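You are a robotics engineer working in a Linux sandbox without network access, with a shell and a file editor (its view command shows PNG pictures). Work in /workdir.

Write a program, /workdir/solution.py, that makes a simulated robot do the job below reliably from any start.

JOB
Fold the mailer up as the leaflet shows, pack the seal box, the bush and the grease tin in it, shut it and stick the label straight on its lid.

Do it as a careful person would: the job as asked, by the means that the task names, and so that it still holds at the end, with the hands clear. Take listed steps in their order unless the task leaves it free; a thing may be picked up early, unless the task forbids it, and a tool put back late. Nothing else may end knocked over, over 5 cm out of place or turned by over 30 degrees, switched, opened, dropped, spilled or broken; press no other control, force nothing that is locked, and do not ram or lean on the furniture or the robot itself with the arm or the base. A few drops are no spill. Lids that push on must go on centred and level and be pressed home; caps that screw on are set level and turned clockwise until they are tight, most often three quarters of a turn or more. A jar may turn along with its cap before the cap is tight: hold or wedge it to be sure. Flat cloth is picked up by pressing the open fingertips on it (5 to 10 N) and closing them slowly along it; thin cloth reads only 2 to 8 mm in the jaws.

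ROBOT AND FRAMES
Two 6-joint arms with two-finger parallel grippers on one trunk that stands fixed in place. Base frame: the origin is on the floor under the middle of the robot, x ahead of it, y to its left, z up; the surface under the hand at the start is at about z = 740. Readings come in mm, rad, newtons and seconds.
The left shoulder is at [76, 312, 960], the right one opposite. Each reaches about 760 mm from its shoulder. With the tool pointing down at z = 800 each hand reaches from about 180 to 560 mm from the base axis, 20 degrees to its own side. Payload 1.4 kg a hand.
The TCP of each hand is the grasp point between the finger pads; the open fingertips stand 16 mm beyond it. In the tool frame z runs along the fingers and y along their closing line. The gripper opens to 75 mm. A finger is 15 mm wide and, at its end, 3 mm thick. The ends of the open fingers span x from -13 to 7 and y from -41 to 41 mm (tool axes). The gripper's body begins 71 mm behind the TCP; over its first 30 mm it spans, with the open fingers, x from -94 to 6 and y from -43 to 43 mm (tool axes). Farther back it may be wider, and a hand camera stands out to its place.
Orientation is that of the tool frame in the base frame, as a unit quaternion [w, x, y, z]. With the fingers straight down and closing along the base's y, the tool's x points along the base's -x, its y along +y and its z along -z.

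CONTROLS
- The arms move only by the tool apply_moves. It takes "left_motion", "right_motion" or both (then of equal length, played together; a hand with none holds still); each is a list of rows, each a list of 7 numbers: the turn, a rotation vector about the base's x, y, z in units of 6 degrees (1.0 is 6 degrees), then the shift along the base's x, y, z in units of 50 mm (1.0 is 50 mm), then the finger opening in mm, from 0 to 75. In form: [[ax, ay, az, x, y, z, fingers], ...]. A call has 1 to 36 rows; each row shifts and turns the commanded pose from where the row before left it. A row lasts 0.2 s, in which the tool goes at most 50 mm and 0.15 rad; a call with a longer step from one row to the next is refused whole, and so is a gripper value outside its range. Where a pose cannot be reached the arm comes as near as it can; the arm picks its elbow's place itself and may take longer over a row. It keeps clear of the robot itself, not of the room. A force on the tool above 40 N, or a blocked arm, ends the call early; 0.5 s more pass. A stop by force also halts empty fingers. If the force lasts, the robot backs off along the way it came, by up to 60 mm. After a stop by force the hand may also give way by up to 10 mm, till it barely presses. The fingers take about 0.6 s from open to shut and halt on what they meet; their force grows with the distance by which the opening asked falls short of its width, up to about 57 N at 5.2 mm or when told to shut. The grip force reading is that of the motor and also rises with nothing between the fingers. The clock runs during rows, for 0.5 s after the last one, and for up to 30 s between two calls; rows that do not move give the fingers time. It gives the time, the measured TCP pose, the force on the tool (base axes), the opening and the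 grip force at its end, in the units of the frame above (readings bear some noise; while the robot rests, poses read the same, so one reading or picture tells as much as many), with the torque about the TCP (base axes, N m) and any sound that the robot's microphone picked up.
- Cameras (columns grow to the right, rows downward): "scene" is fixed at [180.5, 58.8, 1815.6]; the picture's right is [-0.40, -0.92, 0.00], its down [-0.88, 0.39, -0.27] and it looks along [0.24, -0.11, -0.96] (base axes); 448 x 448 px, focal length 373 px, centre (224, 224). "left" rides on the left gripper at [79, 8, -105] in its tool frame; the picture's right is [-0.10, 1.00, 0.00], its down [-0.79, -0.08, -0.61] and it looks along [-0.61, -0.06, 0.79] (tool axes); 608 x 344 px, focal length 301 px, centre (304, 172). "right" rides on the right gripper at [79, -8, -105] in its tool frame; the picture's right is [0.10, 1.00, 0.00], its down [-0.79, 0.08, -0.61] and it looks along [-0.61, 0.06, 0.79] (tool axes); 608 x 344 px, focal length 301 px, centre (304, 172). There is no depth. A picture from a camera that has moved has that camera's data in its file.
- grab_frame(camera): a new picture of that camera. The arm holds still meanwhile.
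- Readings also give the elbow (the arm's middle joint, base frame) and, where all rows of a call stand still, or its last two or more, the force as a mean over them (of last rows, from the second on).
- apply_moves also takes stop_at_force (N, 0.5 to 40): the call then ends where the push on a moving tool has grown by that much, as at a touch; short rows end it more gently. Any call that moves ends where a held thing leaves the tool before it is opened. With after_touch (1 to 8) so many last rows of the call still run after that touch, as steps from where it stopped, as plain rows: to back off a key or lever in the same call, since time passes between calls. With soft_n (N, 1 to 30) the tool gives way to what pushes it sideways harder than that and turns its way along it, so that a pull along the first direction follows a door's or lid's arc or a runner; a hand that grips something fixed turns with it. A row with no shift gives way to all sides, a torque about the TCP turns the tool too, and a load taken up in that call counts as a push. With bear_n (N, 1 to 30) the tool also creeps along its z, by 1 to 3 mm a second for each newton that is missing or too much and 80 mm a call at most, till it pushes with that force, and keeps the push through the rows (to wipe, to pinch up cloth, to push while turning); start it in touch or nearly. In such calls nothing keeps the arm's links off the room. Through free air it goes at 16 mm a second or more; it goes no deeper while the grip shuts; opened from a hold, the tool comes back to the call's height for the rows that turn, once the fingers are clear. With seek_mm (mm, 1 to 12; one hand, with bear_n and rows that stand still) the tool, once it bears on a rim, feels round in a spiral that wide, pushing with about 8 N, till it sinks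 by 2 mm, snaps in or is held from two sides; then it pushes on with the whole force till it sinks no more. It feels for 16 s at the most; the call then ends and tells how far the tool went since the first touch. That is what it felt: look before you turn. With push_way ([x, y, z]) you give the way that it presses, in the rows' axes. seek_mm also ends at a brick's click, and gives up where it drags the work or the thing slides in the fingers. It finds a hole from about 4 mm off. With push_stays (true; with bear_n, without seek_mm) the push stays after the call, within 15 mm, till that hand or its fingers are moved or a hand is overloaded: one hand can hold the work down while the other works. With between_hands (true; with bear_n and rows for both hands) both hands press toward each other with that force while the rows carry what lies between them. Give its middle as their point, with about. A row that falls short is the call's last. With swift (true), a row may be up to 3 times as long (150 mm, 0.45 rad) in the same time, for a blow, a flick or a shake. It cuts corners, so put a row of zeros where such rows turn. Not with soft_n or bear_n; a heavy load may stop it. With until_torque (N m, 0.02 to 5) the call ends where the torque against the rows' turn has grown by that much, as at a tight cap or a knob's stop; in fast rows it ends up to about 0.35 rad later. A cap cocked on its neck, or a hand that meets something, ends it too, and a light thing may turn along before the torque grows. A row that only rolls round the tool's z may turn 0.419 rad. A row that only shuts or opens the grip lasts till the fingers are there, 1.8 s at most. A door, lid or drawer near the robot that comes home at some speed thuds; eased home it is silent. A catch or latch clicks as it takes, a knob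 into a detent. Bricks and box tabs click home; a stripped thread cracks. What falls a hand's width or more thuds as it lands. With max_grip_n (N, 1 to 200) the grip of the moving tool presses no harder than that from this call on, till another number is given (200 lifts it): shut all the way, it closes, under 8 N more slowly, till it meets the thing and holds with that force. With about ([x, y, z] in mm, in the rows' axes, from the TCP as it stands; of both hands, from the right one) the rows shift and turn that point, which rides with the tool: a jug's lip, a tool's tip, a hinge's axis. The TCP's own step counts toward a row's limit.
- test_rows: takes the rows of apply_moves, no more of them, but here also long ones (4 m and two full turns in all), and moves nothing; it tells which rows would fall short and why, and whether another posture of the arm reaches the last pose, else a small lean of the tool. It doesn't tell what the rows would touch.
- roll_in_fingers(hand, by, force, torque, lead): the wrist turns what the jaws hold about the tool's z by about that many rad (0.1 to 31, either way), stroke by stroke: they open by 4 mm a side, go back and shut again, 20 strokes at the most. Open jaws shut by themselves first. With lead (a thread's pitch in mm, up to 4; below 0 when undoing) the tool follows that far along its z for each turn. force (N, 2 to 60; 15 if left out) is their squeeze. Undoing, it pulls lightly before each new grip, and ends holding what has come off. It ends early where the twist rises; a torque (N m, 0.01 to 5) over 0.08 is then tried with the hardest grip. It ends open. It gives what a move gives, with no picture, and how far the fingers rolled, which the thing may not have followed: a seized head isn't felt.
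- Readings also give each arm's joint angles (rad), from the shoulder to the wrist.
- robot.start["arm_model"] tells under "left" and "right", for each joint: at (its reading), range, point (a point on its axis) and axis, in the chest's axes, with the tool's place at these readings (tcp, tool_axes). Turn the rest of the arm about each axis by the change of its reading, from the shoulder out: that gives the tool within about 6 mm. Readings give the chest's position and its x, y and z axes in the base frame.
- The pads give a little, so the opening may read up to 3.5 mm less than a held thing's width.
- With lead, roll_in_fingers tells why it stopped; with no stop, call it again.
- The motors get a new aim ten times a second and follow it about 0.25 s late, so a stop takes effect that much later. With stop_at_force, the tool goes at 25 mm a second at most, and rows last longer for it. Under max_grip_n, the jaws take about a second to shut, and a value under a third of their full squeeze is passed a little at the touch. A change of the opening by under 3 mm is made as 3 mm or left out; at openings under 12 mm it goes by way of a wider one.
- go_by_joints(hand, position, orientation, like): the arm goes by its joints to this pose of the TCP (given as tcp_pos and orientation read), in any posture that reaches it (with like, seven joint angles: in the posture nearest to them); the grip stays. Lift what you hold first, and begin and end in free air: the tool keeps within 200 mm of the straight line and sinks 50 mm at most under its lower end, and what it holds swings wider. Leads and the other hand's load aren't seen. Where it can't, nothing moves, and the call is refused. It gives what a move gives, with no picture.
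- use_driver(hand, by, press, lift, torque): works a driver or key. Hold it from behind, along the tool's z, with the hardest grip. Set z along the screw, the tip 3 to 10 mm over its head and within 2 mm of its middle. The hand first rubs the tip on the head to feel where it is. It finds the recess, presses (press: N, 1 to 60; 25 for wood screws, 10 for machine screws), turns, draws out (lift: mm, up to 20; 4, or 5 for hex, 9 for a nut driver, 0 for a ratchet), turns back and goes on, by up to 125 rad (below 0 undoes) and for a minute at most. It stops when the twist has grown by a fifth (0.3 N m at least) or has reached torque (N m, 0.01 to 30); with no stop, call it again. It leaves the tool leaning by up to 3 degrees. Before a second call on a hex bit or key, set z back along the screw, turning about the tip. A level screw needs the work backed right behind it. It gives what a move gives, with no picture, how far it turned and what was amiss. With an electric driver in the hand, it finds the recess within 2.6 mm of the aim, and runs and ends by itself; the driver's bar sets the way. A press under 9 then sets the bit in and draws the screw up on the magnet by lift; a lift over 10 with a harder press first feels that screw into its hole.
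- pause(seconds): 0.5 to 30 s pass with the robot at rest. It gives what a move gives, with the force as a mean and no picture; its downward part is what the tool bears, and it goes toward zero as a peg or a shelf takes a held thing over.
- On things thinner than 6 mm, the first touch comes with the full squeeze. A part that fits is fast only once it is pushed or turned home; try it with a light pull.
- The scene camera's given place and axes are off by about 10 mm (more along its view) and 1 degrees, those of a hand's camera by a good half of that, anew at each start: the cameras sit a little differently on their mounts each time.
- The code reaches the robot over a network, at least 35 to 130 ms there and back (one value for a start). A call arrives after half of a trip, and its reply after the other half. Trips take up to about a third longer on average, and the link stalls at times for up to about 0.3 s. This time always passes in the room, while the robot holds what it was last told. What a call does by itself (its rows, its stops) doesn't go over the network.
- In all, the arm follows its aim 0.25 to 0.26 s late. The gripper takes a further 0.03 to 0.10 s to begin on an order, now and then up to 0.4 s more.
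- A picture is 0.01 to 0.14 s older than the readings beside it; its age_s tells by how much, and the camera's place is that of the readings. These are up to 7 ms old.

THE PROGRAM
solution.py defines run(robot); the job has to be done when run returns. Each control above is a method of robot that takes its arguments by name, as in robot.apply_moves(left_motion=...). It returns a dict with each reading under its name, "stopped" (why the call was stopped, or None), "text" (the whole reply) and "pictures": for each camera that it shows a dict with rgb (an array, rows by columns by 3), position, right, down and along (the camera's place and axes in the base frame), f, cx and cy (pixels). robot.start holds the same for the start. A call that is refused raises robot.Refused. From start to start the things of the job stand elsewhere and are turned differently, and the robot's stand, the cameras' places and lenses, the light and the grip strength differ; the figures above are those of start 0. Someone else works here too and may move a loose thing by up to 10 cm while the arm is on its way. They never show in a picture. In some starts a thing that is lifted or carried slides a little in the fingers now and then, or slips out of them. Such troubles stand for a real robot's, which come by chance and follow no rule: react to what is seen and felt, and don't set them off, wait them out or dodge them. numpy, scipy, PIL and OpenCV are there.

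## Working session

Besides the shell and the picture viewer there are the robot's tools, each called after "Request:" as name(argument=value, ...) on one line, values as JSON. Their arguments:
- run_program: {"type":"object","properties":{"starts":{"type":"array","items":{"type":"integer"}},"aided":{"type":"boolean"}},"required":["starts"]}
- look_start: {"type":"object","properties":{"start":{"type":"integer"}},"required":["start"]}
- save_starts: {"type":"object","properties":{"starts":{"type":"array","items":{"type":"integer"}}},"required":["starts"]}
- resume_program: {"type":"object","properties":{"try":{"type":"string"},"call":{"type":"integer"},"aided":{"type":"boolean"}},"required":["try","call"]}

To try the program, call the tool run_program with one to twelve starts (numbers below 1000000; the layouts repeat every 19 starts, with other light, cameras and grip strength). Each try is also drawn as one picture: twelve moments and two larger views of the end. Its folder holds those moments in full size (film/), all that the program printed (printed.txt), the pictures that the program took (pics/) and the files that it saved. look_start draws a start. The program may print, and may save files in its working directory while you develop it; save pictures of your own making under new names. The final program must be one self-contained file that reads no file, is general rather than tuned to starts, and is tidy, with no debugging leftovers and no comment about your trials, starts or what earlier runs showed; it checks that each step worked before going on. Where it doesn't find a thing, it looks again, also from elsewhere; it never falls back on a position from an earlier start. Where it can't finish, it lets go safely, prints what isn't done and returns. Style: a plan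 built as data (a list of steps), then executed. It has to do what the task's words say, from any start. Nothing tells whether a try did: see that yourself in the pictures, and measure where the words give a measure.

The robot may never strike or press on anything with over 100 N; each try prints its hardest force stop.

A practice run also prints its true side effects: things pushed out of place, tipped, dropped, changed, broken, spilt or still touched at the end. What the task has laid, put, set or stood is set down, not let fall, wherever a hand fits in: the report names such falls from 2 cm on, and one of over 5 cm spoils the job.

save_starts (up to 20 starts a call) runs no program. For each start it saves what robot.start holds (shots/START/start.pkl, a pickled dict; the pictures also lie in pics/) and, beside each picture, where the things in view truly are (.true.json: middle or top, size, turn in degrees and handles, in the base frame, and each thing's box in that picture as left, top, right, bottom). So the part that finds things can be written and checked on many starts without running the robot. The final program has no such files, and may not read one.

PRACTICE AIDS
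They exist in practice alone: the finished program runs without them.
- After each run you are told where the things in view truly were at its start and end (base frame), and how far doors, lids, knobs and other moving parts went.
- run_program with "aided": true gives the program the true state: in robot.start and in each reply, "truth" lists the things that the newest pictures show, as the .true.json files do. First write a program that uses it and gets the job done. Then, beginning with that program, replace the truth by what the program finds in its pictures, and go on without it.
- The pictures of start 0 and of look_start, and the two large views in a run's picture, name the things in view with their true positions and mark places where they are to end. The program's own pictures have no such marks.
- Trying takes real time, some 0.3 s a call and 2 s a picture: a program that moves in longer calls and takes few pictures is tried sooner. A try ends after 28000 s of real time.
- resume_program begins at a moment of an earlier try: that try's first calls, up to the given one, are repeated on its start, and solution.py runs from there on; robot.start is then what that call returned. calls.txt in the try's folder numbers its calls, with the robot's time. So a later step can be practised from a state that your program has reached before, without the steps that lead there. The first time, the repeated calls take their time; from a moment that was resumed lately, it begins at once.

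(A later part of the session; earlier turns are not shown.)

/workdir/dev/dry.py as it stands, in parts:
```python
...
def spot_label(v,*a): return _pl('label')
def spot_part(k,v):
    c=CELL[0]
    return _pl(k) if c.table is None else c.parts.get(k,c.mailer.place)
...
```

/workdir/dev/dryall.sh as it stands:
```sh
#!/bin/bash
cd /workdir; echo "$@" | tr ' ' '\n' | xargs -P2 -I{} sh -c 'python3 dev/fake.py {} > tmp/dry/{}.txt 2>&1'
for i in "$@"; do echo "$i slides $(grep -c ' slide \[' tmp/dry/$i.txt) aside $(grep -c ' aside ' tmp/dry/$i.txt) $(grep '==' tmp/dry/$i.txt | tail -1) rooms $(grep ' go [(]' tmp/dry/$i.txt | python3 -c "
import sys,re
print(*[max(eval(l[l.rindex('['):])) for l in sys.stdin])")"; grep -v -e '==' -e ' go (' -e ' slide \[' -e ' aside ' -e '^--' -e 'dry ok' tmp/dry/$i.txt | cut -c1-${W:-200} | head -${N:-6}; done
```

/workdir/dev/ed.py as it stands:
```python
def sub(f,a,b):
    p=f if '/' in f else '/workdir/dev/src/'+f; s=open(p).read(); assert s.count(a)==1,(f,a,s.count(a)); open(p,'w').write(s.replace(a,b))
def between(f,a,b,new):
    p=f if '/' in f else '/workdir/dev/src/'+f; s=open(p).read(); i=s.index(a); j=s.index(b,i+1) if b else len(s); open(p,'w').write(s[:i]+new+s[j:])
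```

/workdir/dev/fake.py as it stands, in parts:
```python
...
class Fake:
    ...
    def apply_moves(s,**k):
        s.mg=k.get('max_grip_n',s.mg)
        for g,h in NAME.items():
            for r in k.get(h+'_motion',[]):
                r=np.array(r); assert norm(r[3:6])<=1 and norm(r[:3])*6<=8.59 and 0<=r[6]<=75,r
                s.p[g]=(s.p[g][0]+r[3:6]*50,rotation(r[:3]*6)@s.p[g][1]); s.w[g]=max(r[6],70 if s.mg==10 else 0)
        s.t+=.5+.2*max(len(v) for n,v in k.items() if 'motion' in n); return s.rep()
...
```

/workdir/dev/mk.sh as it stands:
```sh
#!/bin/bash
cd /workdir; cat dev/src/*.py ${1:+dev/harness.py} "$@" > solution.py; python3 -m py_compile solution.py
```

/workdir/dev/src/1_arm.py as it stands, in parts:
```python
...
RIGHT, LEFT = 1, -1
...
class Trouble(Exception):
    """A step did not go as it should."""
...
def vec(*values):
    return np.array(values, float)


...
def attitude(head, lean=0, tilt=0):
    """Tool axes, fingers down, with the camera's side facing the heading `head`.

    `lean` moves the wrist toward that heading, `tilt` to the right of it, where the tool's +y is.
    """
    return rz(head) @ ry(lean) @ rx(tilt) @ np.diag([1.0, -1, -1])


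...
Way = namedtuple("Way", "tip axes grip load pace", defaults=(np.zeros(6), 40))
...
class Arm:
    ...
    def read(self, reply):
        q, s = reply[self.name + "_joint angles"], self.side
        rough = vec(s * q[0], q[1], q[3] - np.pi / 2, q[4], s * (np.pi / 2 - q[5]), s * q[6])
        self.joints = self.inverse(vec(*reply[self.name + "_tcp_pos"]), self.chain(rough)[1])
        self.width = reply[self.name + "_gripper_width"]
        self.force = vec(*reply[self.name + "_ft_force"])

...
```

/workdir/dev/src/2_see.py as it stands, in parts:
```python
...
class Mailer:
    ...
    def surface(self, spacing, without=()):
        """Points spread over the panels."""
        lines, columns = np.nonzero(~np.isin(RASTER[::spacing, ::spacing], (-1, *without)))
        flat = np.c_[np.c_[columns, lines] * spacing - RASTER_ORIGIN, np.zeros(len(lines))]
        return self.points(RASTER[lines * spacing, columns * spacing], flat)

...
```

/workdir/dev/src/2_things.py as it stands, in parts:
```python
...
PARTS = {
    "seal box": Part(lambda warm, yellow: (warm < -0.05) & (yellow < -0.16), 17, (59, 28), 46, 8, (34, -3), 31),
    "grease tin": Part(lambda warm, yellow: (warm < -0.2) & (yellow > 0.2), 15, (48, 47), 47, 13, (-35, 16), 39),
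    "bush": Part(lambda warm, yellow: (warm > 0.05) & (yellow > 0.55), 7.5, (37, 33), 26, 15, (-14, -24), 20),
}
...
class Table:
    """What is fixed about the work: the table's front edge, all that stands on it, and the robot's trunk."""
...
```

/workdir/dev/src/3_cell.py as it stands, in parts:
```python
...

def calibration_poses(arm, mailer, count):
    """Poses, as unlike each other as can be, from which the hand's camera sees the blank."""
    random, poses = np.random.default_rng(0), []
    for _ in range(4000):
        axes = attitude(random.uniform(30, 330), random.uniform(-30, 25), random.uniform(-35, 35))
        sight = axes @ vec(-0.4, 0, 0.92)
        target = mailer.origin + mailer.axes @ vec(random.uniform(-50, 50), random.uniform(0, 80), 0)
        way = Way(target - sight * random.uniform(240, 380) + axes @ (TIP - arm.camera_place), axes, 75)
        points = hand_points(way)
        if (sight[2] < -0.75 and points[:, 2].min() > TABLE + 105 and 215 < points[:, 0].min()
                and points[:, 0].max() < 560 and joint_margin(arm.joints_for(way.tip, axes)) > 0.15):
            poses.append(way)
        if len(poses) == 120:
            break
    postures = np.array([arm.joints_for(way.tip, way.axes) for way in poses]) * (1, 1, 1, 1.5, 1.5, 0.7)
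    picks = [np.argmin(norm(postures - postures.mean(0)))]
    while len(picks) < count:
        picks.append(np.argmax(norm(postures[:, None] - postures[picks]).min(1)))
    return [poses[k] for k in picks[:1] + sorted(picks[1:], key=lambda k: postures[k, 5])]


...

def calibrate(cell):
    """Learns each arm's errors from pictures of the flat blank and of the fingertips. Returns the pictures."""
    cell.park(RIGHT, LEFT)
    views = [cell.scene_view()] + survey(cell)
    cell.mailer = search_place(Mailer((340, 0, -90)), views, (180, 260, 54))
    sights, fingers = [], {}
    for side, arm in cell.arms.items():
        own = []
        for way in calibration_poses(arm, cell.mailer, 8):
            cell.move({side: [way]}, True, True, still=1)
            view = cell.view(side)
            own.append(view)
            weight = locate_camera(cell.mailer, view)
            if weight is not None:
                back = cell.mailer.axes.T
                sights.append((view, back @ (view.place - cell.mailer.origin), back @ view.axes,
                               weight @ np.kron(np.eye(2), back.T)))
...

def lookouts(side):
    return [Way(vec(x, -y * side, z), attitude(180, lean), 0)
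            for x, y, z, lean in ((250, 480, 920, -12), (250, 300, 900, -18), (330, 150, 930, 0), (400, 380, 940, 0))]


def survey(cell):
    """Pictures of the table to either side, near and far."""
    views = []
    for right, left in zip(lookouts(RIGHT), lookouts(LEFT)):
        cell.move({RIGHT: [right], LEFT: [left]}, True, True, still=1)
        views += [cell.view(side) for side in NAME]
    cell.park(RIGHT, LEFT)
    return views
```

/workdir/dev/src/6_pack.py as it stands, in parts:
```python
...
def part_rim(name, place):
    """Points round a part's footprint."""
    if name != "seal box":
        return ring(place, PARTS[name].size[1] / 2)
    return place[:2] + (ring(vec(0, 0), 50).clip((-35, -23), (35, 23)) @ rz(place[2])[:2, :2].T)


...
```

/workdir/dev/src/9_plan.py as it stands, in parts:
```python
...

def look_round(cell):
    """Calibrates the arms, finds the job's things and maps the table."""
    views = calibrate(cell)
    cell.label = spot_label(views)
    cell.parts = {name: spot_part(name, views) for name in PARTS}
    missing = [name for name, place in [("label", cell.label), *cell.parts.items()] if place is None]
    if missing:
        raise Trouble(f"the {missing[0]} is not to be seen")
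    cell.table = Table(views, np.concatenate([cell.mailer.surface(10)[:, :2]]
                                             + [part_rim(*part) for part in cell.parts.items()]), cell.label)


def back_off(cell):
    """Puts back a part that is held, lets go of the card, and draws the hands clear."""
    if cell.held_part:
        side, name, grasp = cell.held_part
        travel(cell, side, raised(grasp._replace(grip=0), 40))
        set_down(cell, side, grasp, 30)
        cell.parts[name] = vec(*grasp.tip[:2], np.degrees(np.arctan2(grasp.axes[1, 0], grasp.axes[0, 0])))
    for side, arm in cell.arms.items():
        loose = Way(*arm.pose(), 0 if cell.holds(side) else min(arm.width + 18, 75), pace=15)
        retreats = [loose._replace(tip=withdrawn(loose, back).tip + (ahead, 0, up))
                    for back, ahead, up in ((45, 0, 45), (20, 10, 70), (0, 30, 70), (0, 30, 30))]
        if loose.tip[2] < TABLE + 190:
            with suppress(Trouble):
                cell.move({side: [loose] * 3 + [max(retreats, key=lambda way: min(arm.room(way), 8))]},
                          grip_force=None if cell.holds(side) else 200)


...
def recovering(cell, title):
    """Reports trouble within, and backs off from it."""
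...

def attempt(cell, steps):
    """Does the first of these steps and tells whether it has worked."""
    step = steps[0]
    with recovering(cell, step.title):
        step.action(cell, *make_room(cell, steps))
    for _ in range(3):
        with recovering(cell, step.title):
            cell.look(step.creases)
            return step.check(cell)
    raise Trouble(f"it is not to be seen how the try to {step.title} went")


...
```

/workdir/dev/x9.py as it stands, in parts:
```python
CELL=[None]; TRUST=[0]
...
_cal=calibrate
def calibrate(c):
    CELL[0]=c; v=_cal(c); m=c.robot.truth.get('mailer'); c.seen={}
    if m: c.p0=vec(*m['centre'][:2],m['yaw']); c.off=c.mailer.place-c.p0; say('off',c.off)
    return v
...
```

```bash
cd /workdir; cat > /tmp/e.py <<'EOF'
exec(open('dev/ed.py').read())
between('9_plan.py','def look_round(','def back_off(','')
sub('9_plan.py','def attempt(','''def look_round(cell):
    """Calibrates the arms, finds the job's things and maps the table; from other poses again if that fails."""
    for variant in range(3):
        with recovering(cell, "look round"):
            views = calibrate(cell, variant)
            label, parts = spot_label(views), {name: spot_part(name, views) for name in PARTS}
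            for name, place in ("label", label), *parts.items():
                if place is None:
                    raise Trouble(f"the {name} is not to be seen")
            loose = np.concatenate([cell.mailer.surface(10)[:, :2]] + [part_rim(*part) for part in parts.items()])
            cell.label, cell.parts, cell.table = label, parts, Table(views, loose, label)
            return
    raise Trouble("the things of the job have not all been found")


def attempt(''')
sub('3_cell.py','def calibration_poses(arm, mailer, count):','def calibration_poses(arm, mailer, count, variant):')
sub('3_cell.py','np.random.default_rng(0), []','np.random.default_rng(variant), []')
sub('3_cell.py','def calibrate(cell):','def calibrate(cell, variant):')
sub('3_cell.py','+ survey(cell)','+ survey(cell, (0, 20, -20)[variant])')
sub('3_cell.py','cell.mailer, 8):','cell.mailer, 8, variant):')
sub('3_cell.py','''def lookouts(side):
    return [Way(vec(x, -y * side, z), attitude(180, lean), 0)''','''def lookouts(side, turn=0):
    return [Way(vec(x, -y * side, z), attitude(180 + turn * side, lean), 0)''')
sub('3_cell.py','def survey(cell):','def survey(cell, turn):')
sub('3_cell.py','zip(lookouts(RIGHT), lookouts(LEFT))','zip(lookouts(RIGHT, turn), lookouts(LEFT, turn))')
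sub('dev/x9.py','''def calibrate(c):
    CELL[0]=c; v=_cal(c);''','''def calibrate(c,k):
    CELL[0]=c; v=_cal(c,k);''')
EOF
python3 /tmp/e.py; cat dev/dry.py
```

```text
def search_place(m,*a):
    t=FAKE.tr['mailer']; return Mailer((*t['centre'][:2],t['yaw']))
def locate_camera(m,v): return np.eye(6)
def locate_fingers(a,v): return np.zeros((0,3)),np.zeros((0,2)),np.zeros((0,2))
from scipy.spatial import ConvexHull
def _inside(parts,P,m=0):
    d=np.full(len(P),1e9)
    for part in parts:
        E=ConvexHull(part).equations; d=np.minimum(d,(P@E[:,:3].T+E[:,3]).max(1))
    return d
def _dense(parts): return np.concatenate([(p[:,None]+(p-p[:,None])*k).reshape(-1,3) for p in parts for k in(0,.25,.5)])
def tube(a,b,r):
    d=unit(b-a); x=unit(np.cross(d,(.3,.5,.8))); y=np.cross(d,x); return np.array([e+r*(x*cosd(k)+y*sind(k)) for e in(a,b) for k in range(0,360,60)])
def links(arm,q):
    _,R,P,D=arm.chain(q); o=D[4]*np.sign(D[4]@(P[4]-P[2])+1e-9) if 0 else D[4]
    return [tube(P[4]-30*o,P[4]+88*o,32),tube(P[3],P[4],36),tube(P[2]+(P[3]-P[2])*.2,P[3],36)]
_mv=_move
def _move(cell,paths,by_joints=False,*a,**k):
    import inspect
    who=[f for f in inspect.stack() if f.function not in('_move','traced','<module>')][:2]; who='/'.join(f'{f.function}:{f.lineno}' for f in who)
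    S={s:cell.arms[s].sample(w,by_joints) for s,w in paths.items()}; n=max(map(len,S.values())); surf=cell.mailer.surface(6); lab=RASTER[::6,::6][RASTER[::6,::6]>=0]; names=list(PANELS); out={}
    def note(k,v,lim,i):
        if v<lim and v<out.get(k,(1e9,))[0]: out[k]=(round(float(v),2 if 'joint' in k else None),f'{i+1}/{n}')
    for i in range(n):
        H={}
        for s,a_ in cell.arms.items():
            q,g,_=S[s][min(i,len(S[s])-1)] if s in S else (a_.aim,a_.goal.grip,0); t,R=a_.pose(q); H[s]=[p@R.T+t for p in hand_parts(g)]+links(a_,q)
            if s not in S: continue
            h=NAME[s][0]; m=np.minimum(q-JOINT_RANGE[:,0],JOINT_RANGE[:,1]-q); note(f'{h} joint{m.argmin()}',m.min(),.06,i); P=_dense(H[s])
            note(h+' table',P[:,2].min()-TABLE,-1.5,i); note(h+' slab',np.maximum(P[:,0]-150,np.maximum(P[:,2]-893,840-P[:,2])).min(),12,i)
            for tag,parts,lim in(('finger',H[s][:4],-1),('body',H[s][4:],6)):
                d=_inside(parts,surf); note(f'{h} {tag} {short(names[lab[d.argmin()]])}',d.min(),lim,i)
        PN=['f+t','f+r','f-t','f-r','body','wrist','cam','motor','link','fore']
        d=[(_inside([p],_dense(H[-g])).min(),NAME[g][0]+PN[k]) for g in NAME for k,p in enumerate(H[g])]; note('hands '+min(d)[1],min(d)[0],15,i)
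    if out: print('  ',who,out)
    _mv(cell,paths,by_joints,*a,**k)
def _cg(cell,side,name): cell.arms[side].width=PARTS[name].width-1
Cell.check_grip=_cg
def _pl(k): t=FAKE.tr[k]; return vec(*t['centre'][:2],t['yaw'])
def spot_label(v,*a): return _pl('label')
def spot_part(k,v):
    c=CELL[0]
    return _pl(k) if c.table is None else c.parts.get(k,c.mailer.place)
def refine(m,*a,**k): return m
def fit_label(*a): return np.zeros(3),1
def fit_errors(*a): return 0
def _tinit(s,views,loose,label):
    import glob
    s.shape=np.array([150,280,60]); solid=np.zeros(s.shape,bool); p=_pl('label'); e,f=ROOM[FAKE.i%19]; s.edge=vec(0,e); my=_pl('mailer')[1]
    solid[:11,50:231,20:32]=True; solid[s.cells(block(np.arange(-62,63,3),np.arange(-25,100,3),np.arange(0,76,5))@rz(p[2]).T+(*p[:2],TABLE))]=True
    solid[s.cells(feeder_points(p,-45))]=True; X,Y,Z=np.indices(s.shape)*5; solid|=(Z<np.maximum(77,1.5*(X+100-f)))&(X+100>f)&(abs(Y-700-my)<260)
    s.gaps=(distance_transform_edt(~solid)*5).clip(0,99).astype('u1')
Table.__init__=_tinit
ROOM=pickle.load(open('/workdir/dev/room.pkl','rb'))
```

```bash
cd /workdir; python3 - <<'EOF'
exec(open('dev/ed.py').read())
sub('dev/dry.py','PARTS[name].width-1\nCell.check_grip=_cg','PARTS[name].width-1; return True\nCell.grips=_cg')
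sub('dev/fake.py','70 if s.mg==10 else 0','70 if s.mg==15 else 0')
EOF
dev/mk.sh dev/x9.py; export OMP_NUM_THREADS=1; time FAST=1 dev/dryall.sh 0 1 3 4 6 11
```

```text
0 slides 0 aside 2 == call 49 t=65 ready rooms 
Traceback (most recent call last):
  File "/workdir/dev/fake.py", line 32, in <module>
    FAKE=Fake(i); print('--',i); run(FAKE)
                                 ~~~^^^^^^
  File "solution.py", line 2385, in run
  File "solution.py", line 2460, in run
1 slides 0 aside 1 == call 49 t=62 ready rooms 
Traceback (most recent call last):
  File "/workdir/dev/fake.py", line 32, in <module>
    FAKE=Fake(i); print('--',i); run(FAKE)
                                 ~~~^^^^^^
  File "solution.py", line 2385, in run
  File "solution.py", line 2460, in run
3 slides 0 aside 2 == call 49 t=64 ready rooms 
Traceback (most recent call last):
  File "/workdir/dev/fake.py", line 32, in <module>
    FAKE=Fake(i); print('--',i); run(FAKE)
                                 ~~~^^^^^^
  File "solution.py", line 2385, in run
  File "solution.py", line 2460, in run
4 slides 0 aside 1 == call 49 t=64 ready rooms 
Traceback (most recent call last):
  File "/workdir/dev/fake.py", line 32, in <module>
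    FAKE=Fake(i); print('--',i); run(FAKE)
                                 ~~~^^^^^^
  File "solution.py", line 2385, in run
  File "solution.py", line 2460, in run
6 slides 4 aside 2 == call 351 t=662 pack the grease tin ok rooms 50 36 26 27 28 36 31 42 24 29 65 26 59 95 74 85
Traceback (most recent call last):
  File "/workdir/dev/fake.py", line 32, in <module>
    FAKE=Fake(i); print('--',i); run(FAKE)
                                 ~~~^^^^^^
  File "solution.py", line 2385, in run
  File "solution.py", line 2460, in run
11 slides 0 aside 1 == call 49 t=61 ready rooms 
Traceback (most recent call last):
  File "/workdir/dev/fake.py", line 32, in <module>
    FAKE=Fake(i); print('--',i); run(FAKE)
                                 ~~~^^^^^^
  File "solution.py", line 2385, in run
  File "solution.py", line 2460, in run
real	1m40.047s
user	2m45.776s
sys	0m18.331s
```

```bash
cd /workdir; tail -12 tmp/dry/0.txt; sed -n 30,311p dev/src/1_arm.py
```

```text
  File "solution.py", line 1736, in set_down
  File "solution.py", line 2402, in traced2
  File "solution.py", line 2361, in traced
  File "solution.py", line 958, in move
  File "solution.py", line 969, in play
  File "solution.py", line 2408, in noted_send
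  File "solution.py", line 992, in send
  File "solution.py", line 2301, in f
  File "/workdir/dev/fake.py", line 24, in apply_moves
    r=np.array(r); assert norm(r[3:6])<=1 and norm(r[:3])*6<=8.59 and 0<=r[6]<=75,r
                          ^^^^^^^^^^^^^^^^^^^^^^^^^^^^^^^^^^^^^^^^^^^^^^^^^^^^^^^
AssertionError: [ 0.  -0.   0.  -0.  -0.   0.1 79. ]
# ---------------------------------------------------------------- geometry

def vec(*values):
    return np.array(values, float)


UP = vec(0, 0, 1)


def sind(angle):
    return np.sin(np.radians(angle))


def cosd(angle):
    return np.cos(np.radians(angle))


def rx(angle):
    c, s = cosd(angle), sind(angle)
    return np.array([[1, 0, 0], [0, c, -s], [0, s, c]])


def ry(angle):
    c, s = cosd(angle), sind(angle)
    return np.array([[c, 0, s], [0, 1, 0], [-s, 0, c]])


def rz(angle):
    c, s = cosd(angle), sind(angle)
    return np.array([[c, -s, 0], [s, c, 0], [0, 0, 1]])


def rotation(vector):
    return Rotation.from_rotvec(vector, degrees=True).as_matrix()


def turn_of(matrix):
    return Rotation.from_matrix(matrix).as_rotvec(degrees=True)


def norm(vectors):
    return np.linalg.norm(vectors, axis=-1)


def unit(vectors):
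    return vectors / (norm(vectors)[..., None] + 1e-9)


def wrap(angle, period=360):
    return (angle + period / 2) % period - period / 2


def attitude(head, lean=0, tilt=0):
    """Tool axes, fingers down, with the camera's side facing the heading `head`.

    `lean` moves the wrist toward that heading, `tilt` to the right of it, where the tool's +y is.
    """
    return rz(head) @ ry(lean) @ rx(tilt) @ np.diag([1.0, -1, -1])


# ---------------------------------------------------------------- arms

# A waypoint: the point between the fingertips, the tool's axes, the opening,
# the wrench that the tool is to exert there, and the mm per row on the way to it.
Way = namedtuple("Way", "tip axes grip load pace", defaults=(np.zeros(6), 40))

TIP = vec(0, 0, 16)
FLANGE = vec(166.3, 0, -44)
TOOL_ON_FLANGE = np.array([[0, 0, 1.0], [0, 1, 0], [-1, 0, 0]])
JOINT_RANGE = np.array([[-2.58, 2.58], [-1.535, 2.059], [-1.30, 1.483],
                        [-1.535, 1.535], [-1.535, 1.535], [-2.059, 2.059]])
JOINT_STIFFNESS = vec(80, 60, 60, 12, 12, 10)
JOINT_LAG = np.radians([0.1, 0.3, 0.17, 0.3, 0.3, 0.2])
LINK_WEIGHTS = vec(1.5, 1, 0.45, 0.4, 0.7) * 9.81e-3
# Errors of an arm: joint offsets, sag per N m, and the camera's shift and turn on its mount.
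ERROR_MEAN = np.r_[np.zeros(6), 0, 0.05, 0.17, 0.8, 0.5, 0, np.zeros(6)]
ERROR_SPREAD = np.r_[1.5, 1.5, 2, 3, 2, 2, 0.01, 0.08, 0.12, 0.3, 0.3, 0.01, 6, 5, 6, 0.6, 0.6, 0.6]
# Cross-sections of a finger from its end to its root: z, least x, thickness.
FINGER = [(16, -7, 3), (-12, -31, 9), (-57, -93, 21)]


def block(xs, ys, zs):
    return np.array(list(product(xs, ys, zs)), float)


TRUNK = block((0, 150), (-450, 450), (840, 893))
TRUNK_FRONT = block((110, 130, 150), np.arange(-450, 451, 10), np.linspace(840, 893, 5))
TRUNK_MARGIN = 4


def hand_parts(grip):
    """Corners of the hand's convex parts in tool axes, from the point between the fingertips."""
    sections = [block((x, 7), (grip / 2, grip / 2 + thick), (z,)) for z, x, thick in FINGER]
    finger = [np.r_[a, b] for a, b in zip(sections, sections[1:])]
    parts = finger + [part * (1, -1, 1) for part in finger]
    half = max(43, grip / 2 + 22)
    parts += [block((-94, 7), (-half, half), (-57, -100)), block((-77, -11), (-33, 33), (-100, -200)),
              block((66, 96), (-20, 20), (-100, -130))]
    return [part - TIP for part in parts]


def filled(corners, steps):
    """Points on the lines between any two corners."""
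    first, second = corners[np.array(np.triu_indices(len(corners), 1))]
    return np.concatenate([corners] + [first + (second - first) * k / steps for k in range(1, steps)])


@lru_cache
def hand_cloud(grip):
    return np.unique(np.concatenate([filled(part, 4) for part in hand_parts(grip)]), axis=0)


def hand_points(way):
    return hand_cloud(round(way.grip)) @ way.axes.T + way.tip


@lru_cache
def hand_planes(grip):
    return [np.unique(ConvexHull(part).equations.round(4), axis=0) for part in hand_parts(grip)]


def hand_gap(way, points):
    """How far the hand stays from these points, up to 50 mm."""
    local = (points - way.tip) @ way.axes
    local = local[norm(local - (0, 0, -100)) < 200]
    return min((local @ planes[:, :3].T + planes[:, 3]).max(1).min(initial=50) for planes in hand_planes(round(way.grip)))


def joint_margin(joints):
    """How far the joints are from their limits; a stretched elbow counts as nearer, as it gains little reach."""
    margins = np.minimum(joints - JOINT_RANGE[:, 0], JOINT_RANGE[:, 1] - joints)
    return np.minimum(margins.min(-1), 0.7 * (joints[..., 2] - JOINT_RANGE[2, 0]) ** 2)


class Arm:
    """One arm: its kinematics, its calibrated errors and what it was last told."""

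    def __init__(self, side, start):
        self.side, self.name = side, NAME[side]
        self.shoulder = vec(60, -300 * side, 960)
        self.errors, self.most_force = ERROR_MEAN.copy(), 30
        self.read(start)
        self.restart()
        picture = start["pictures"][self.name]
        tcp, axes = self.sent
        self.camera_place = axes.T @ (picture["position"] - tcp)
        self.camera_axes = rotation(turn_of(axes.T @ np.c_[picture["right"], picture["down"], picture["along"]]))

    def chain(self, joints):
        """The TCP, the tool's axes, and a point and the direction of each joint's axis."""
        offsets = [(0, 0, 0), (20, 0, 0), (0, 0, 264), (245, 0, 60), (74, 0, 0), (0, 0, 0)]
        point, axes, points, directions = self.shoulder, np.eye(3), [], []
        for offset, axis, angle in zip(offsets, (2, 1, 1, 1, 2, 0), np.degrees(joints)):
            point = point + axes @ offset
            points.append(point)
            directions.append(axes[:, axis])
            axes = axes @ (rx, ry, rz)[axis](angle)
        return point + axes @ FLANGE, axes @ TOOL_ON_FLANGE, np.array(points), np.array(directions)

    def inverse(self, tcp, axes):
        """The joints for a pose of the TCP, or for an array of poses."""
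        flange = axes @ TOOL_ON_FLANGE.T
        x, y, z = np.moveaxis(tcp - flange @ FLANGE - self.shoulder, -1, 0)
        swing, flange = np.arctan2(y, x), np.moveaxis(flange, (-2, -1), (0, 1))
        ahead = np.cos(swing) * flange[0] + np.sin(swing) * flange[1]
        aside = np.cos(swing) * flange[1] - np.sin(swing) * flange[0]
        pitch = np.arctan2(-flange[2, 0], ahead[0])
        out, up = np.hypot(x, y) - 20 - 74 * np.cos(pitch), z + 74 * np.sin(pitch)
        forearm = np.hypot(245, 60)
        bend = np.arccos(np.clip((out ** 2 + up ** 2 - 264 ** 2 - forearm ** 2) / (2 * 264 * forearm), -1, 1))
        shoulder = np.arctan2(out, up) - np.arctan2(forearm * np.sin(bend), 264 + forearm * np.cos(bend))
        elbow = bend - np.arctan2(245, 60)
        return np.stack([swing, shoulder, elbow, pitch - shoulder - elbow,
                         np.arcsin(np.clip(aside[0], -1, 1)), np.arctan2(-aside[2], aside[1])], -1)

    def gravity(self, joints):
        _, axes, points, directions = self.chain(joints)
        centres = np.r_[(points[1:4] + points[2:5]) / 2, points[4] + np.outer((20, 75), axes[:, 2])]
        arms = np.array([LINK_WEIGHTS[j - 1:] @ (centres[j - 1:] - points[j]) for j in range(1, 6)])
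        return np.r_[0, arms[:, 0] * directions[1:, 1] - arms[:, 1] * directions[1:, 0]]

    def deflection(self, torques, errors):
        return np.radians(errors[:6] + errors[6:12] * torques)

    def joints_for(self, tip, axes):
        """The joint readings at which the fingertips truly have this pose."""
        true = joints = self.inverse(tip - axes @ TIP, axes)
        for _ in range(2):
            joints = true - self.deflection(self.gravity(joints), self.errors)
        return joints

    def pose(self, joints=None):
        """Where the fingertips truly are at these joint readings (default: the present ones)."""
        joints = self.joints if joints is None else joints
        tcp, axes = self.chain(joints + self.deflection(self.gravity(joints), self.errors))[:2]
        return tcp + axes @ TIP, axes

    def room(self, way):
        """How freely this pose is reached: the lesser of the gap to the trunk and 100 times the joints' margin."""
        joints = self.joints_for(way.tip, way.axes)
        return min(100 * joint_margin(joints), 100 * joint_margin(joints + self.wind_up(joints, way.load)),
                   hand_gap(way, TRUNK_FRONT), hand_gap(self.told(way), TRUNK_FRONT) - TRUNK_MARGIN)

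    def told(self, way):
        """The pose that the robot is told for this waypoint, and which it keeps clear of its trunk as if wide open."""
        joints = self.joints_for(way.tip, way.axes)
        tcp, axes = self.chain(joints + self.wind_up(joints, way.load))[:2]
        return Way(tcp + axes @ TIP, axes, 75)

    def camera(self, joints, torques, errors):
        tcp, axes = self.chain(joints + self.deflection(torques, errors))[:2]
        place, camera_axes = self.mount(errors)
        return tcp + axes @ place, axes @ camera_axes

    def mount(self, errors):
        return self.camera_place + errors[12:15], self.camera_axes @ rotation(errors[15:18])

    def read(self, reply):
        q, s = reply[self.name + "_joint angles"], self.side
        rough = vec(s * q[0], q[1], q[3] - np.pi / 2, q[4], s * (np.pi / 2 - q[5]), s * q[6])
        self.joints = self.inverse(vec(*reply[self.name + "_tcp_pos"]), self.chain(rough)[1])
        self.width = reply[self.name + "_gripper_width"]
        self.force = vec(*reply[self.name + "_ft_force"])

    def restart(self):
        """Takes the measured pose as the commanded one, as the robot does after a stop."""
        self.aim, self.lag, self.load = self.joints, np.zeros(6), np.zeros(6)
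        self.sent = self.chain(self.joints)[:2]
        self.goal = Way(*self.pose(), self.goal.grip if hasattr(self, "goal") else min(self.width, 75))

    def trim(self):
        """In free air: makes the next row correct most of what the arm fell short by."""
        miss = self.aim - self.joints
        share = 1.0 if np.abs(miss).max() > 0.02 else 0.6
        self.sent = self.chain(self.aim + self.lag - share * miss)[:2]

    def sample(self, ways, by_joints=False):
        """The path through these waypoints as (joints, opening, wrench), one for each row."""
        samples, last, joints = [], self.goal, self.aim
        for way in ways:
            turn = turn_of(way.axes @ last.axes.T)
            end = self.joints_for(way.tip, way.axes)
            if by_joints:
                between = [self.chain(joints + (end - joints) * k)[:2] for k in np.linspace(0, 1, 9)]
                length = 8 * max(norm(b[0] - a[0]) for a, b in zip(between, between[1:]))
                angle = 8 * max(norm(turn_of(b[1] @ a[1].T)) for a, b in zip(between, between[1:]))
            else:
                length, angle = norm(way.tip - last.tip), norm(turn)
            count = int(np.ceil(max(1, length / way.pace, angle / min(6.5, way.pace / 3),
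                                    norm((way.load - last.load)[:3]) / 3)))
            for k in np.arange(1, count + 1) / count:
                step = joints + (end - joints) * k if by_joints else self.joints_for(
                    last.tip + (way.tip - last.tip) * k, rotation(turn * k) @ last.axes)
                samples.append((step, last.grip + (way.grip - last.grip) * k,
                                last.load + (way.load - last.load) * k))
            last, joints = way, end
        return samples

    def levers(self, joints):
        """The joints' torques for each unit of a wrench at the fingertips."""
        tcp, axes, points, directions = self.chain(joints)
        return np.c_[np.cross(directions, (tcp + axes @ TIP - points) / 1000), directions]

    def wind_up(self, joints, load):
        """How far the soft joints must be told to go on for the tool to exert this wrench."""
        return self.levers(joints) @ load / JOINT_STIFFNESS

    def lacking_force(self):
        """The further force that would bring the fingertips to their goal."""
        levers = self.levers(self.joints)[:, :3]
        return np.linalg.solve(1000 * levers.T / JOINT_STIFFNESS @ levers + np.eye(3), self.goal.tip - self.pose()[0])

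    def row(self, joints, grip, load):
        self.lag = np.clip(self.lag + 2 * (joints - self.aim), -JOINT_LAG, JOINT_LAG)
        self.aim, self.load = joints, load * min(1, self.most_force / (norm(load[:3]) + 1e-9))
        tcp, axes = self.chain(joints + self.lag + self.wind_up(joints, self.load))[:2]
        turn, shift = turn_of(axes @ self.sent[1].T), tcp - self.sent[0]
        share = min(1, 8.5 / (norm(turn) + 1e-9), 49.5 / (norm(shift) + 1e-9))
        self.sent = self.sent[0] + shift * share, rotation(turn * share) @ self.sent[1]
        return [float(x) for x in (*(turn * share / 6), *(shift * share / 50), grip)]
```

```bash
cd /workdir; python3 - <<'EOF'
exec(open('dev/ed.py').read())
sub('1_arm.py','*(shift * share / 50), grip)]','*(shift * share / 50), np.clip(grip, 0, 75))]')
EOF
dev/mk.sh dev/x9.py; export OMP_NUM_THREADS=1; time FAST=1 dev/dryall.sh 0 1 3 4 6 11
```

```text
0 slides 4 aside 3 == call 516 t=988 stick the label on ok rooms 21 29 31 36 31 32 35 36 40 29 25 21 66 83 78 77 53 58 40 39 34
1 slides 5 aside 2 == call 518 t=981 stick the label on ok rooms 52 32 41 32 26 32 56 37 27 22 22 54 47 66 47 66 26 44 34 43 21
3 slides 5 aside 3 == call 529 t=1008 stick the label on ok rooms 51 29 32 32 31 29 43 43 29 21 29 34 37 84 95 69 11 48 32 26 21
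4 slides 2 aside 2 == call 481 t=940 stick the label on ok rooms 41 48 27 11 23 21 40 14 16 49 32 54 57 59 61 64 47 37 30 43 31
6 slides 5 aside 3 == call 529 t=1002 stick the label on ok rooms 47 40 26 28 27 39 28 43 27 29 64 24 59 95 76 86 23 51 27 40 53
11 slides 4 aside 2 == call 507 t=972 stick the label on ok rooms 26 34 31 31 36 39 36 12 32 25 56 33 59 95 78 80 37 26 21 36 32
real	2m27.146s
user	4m31.567s
sys	0m13.993s
```

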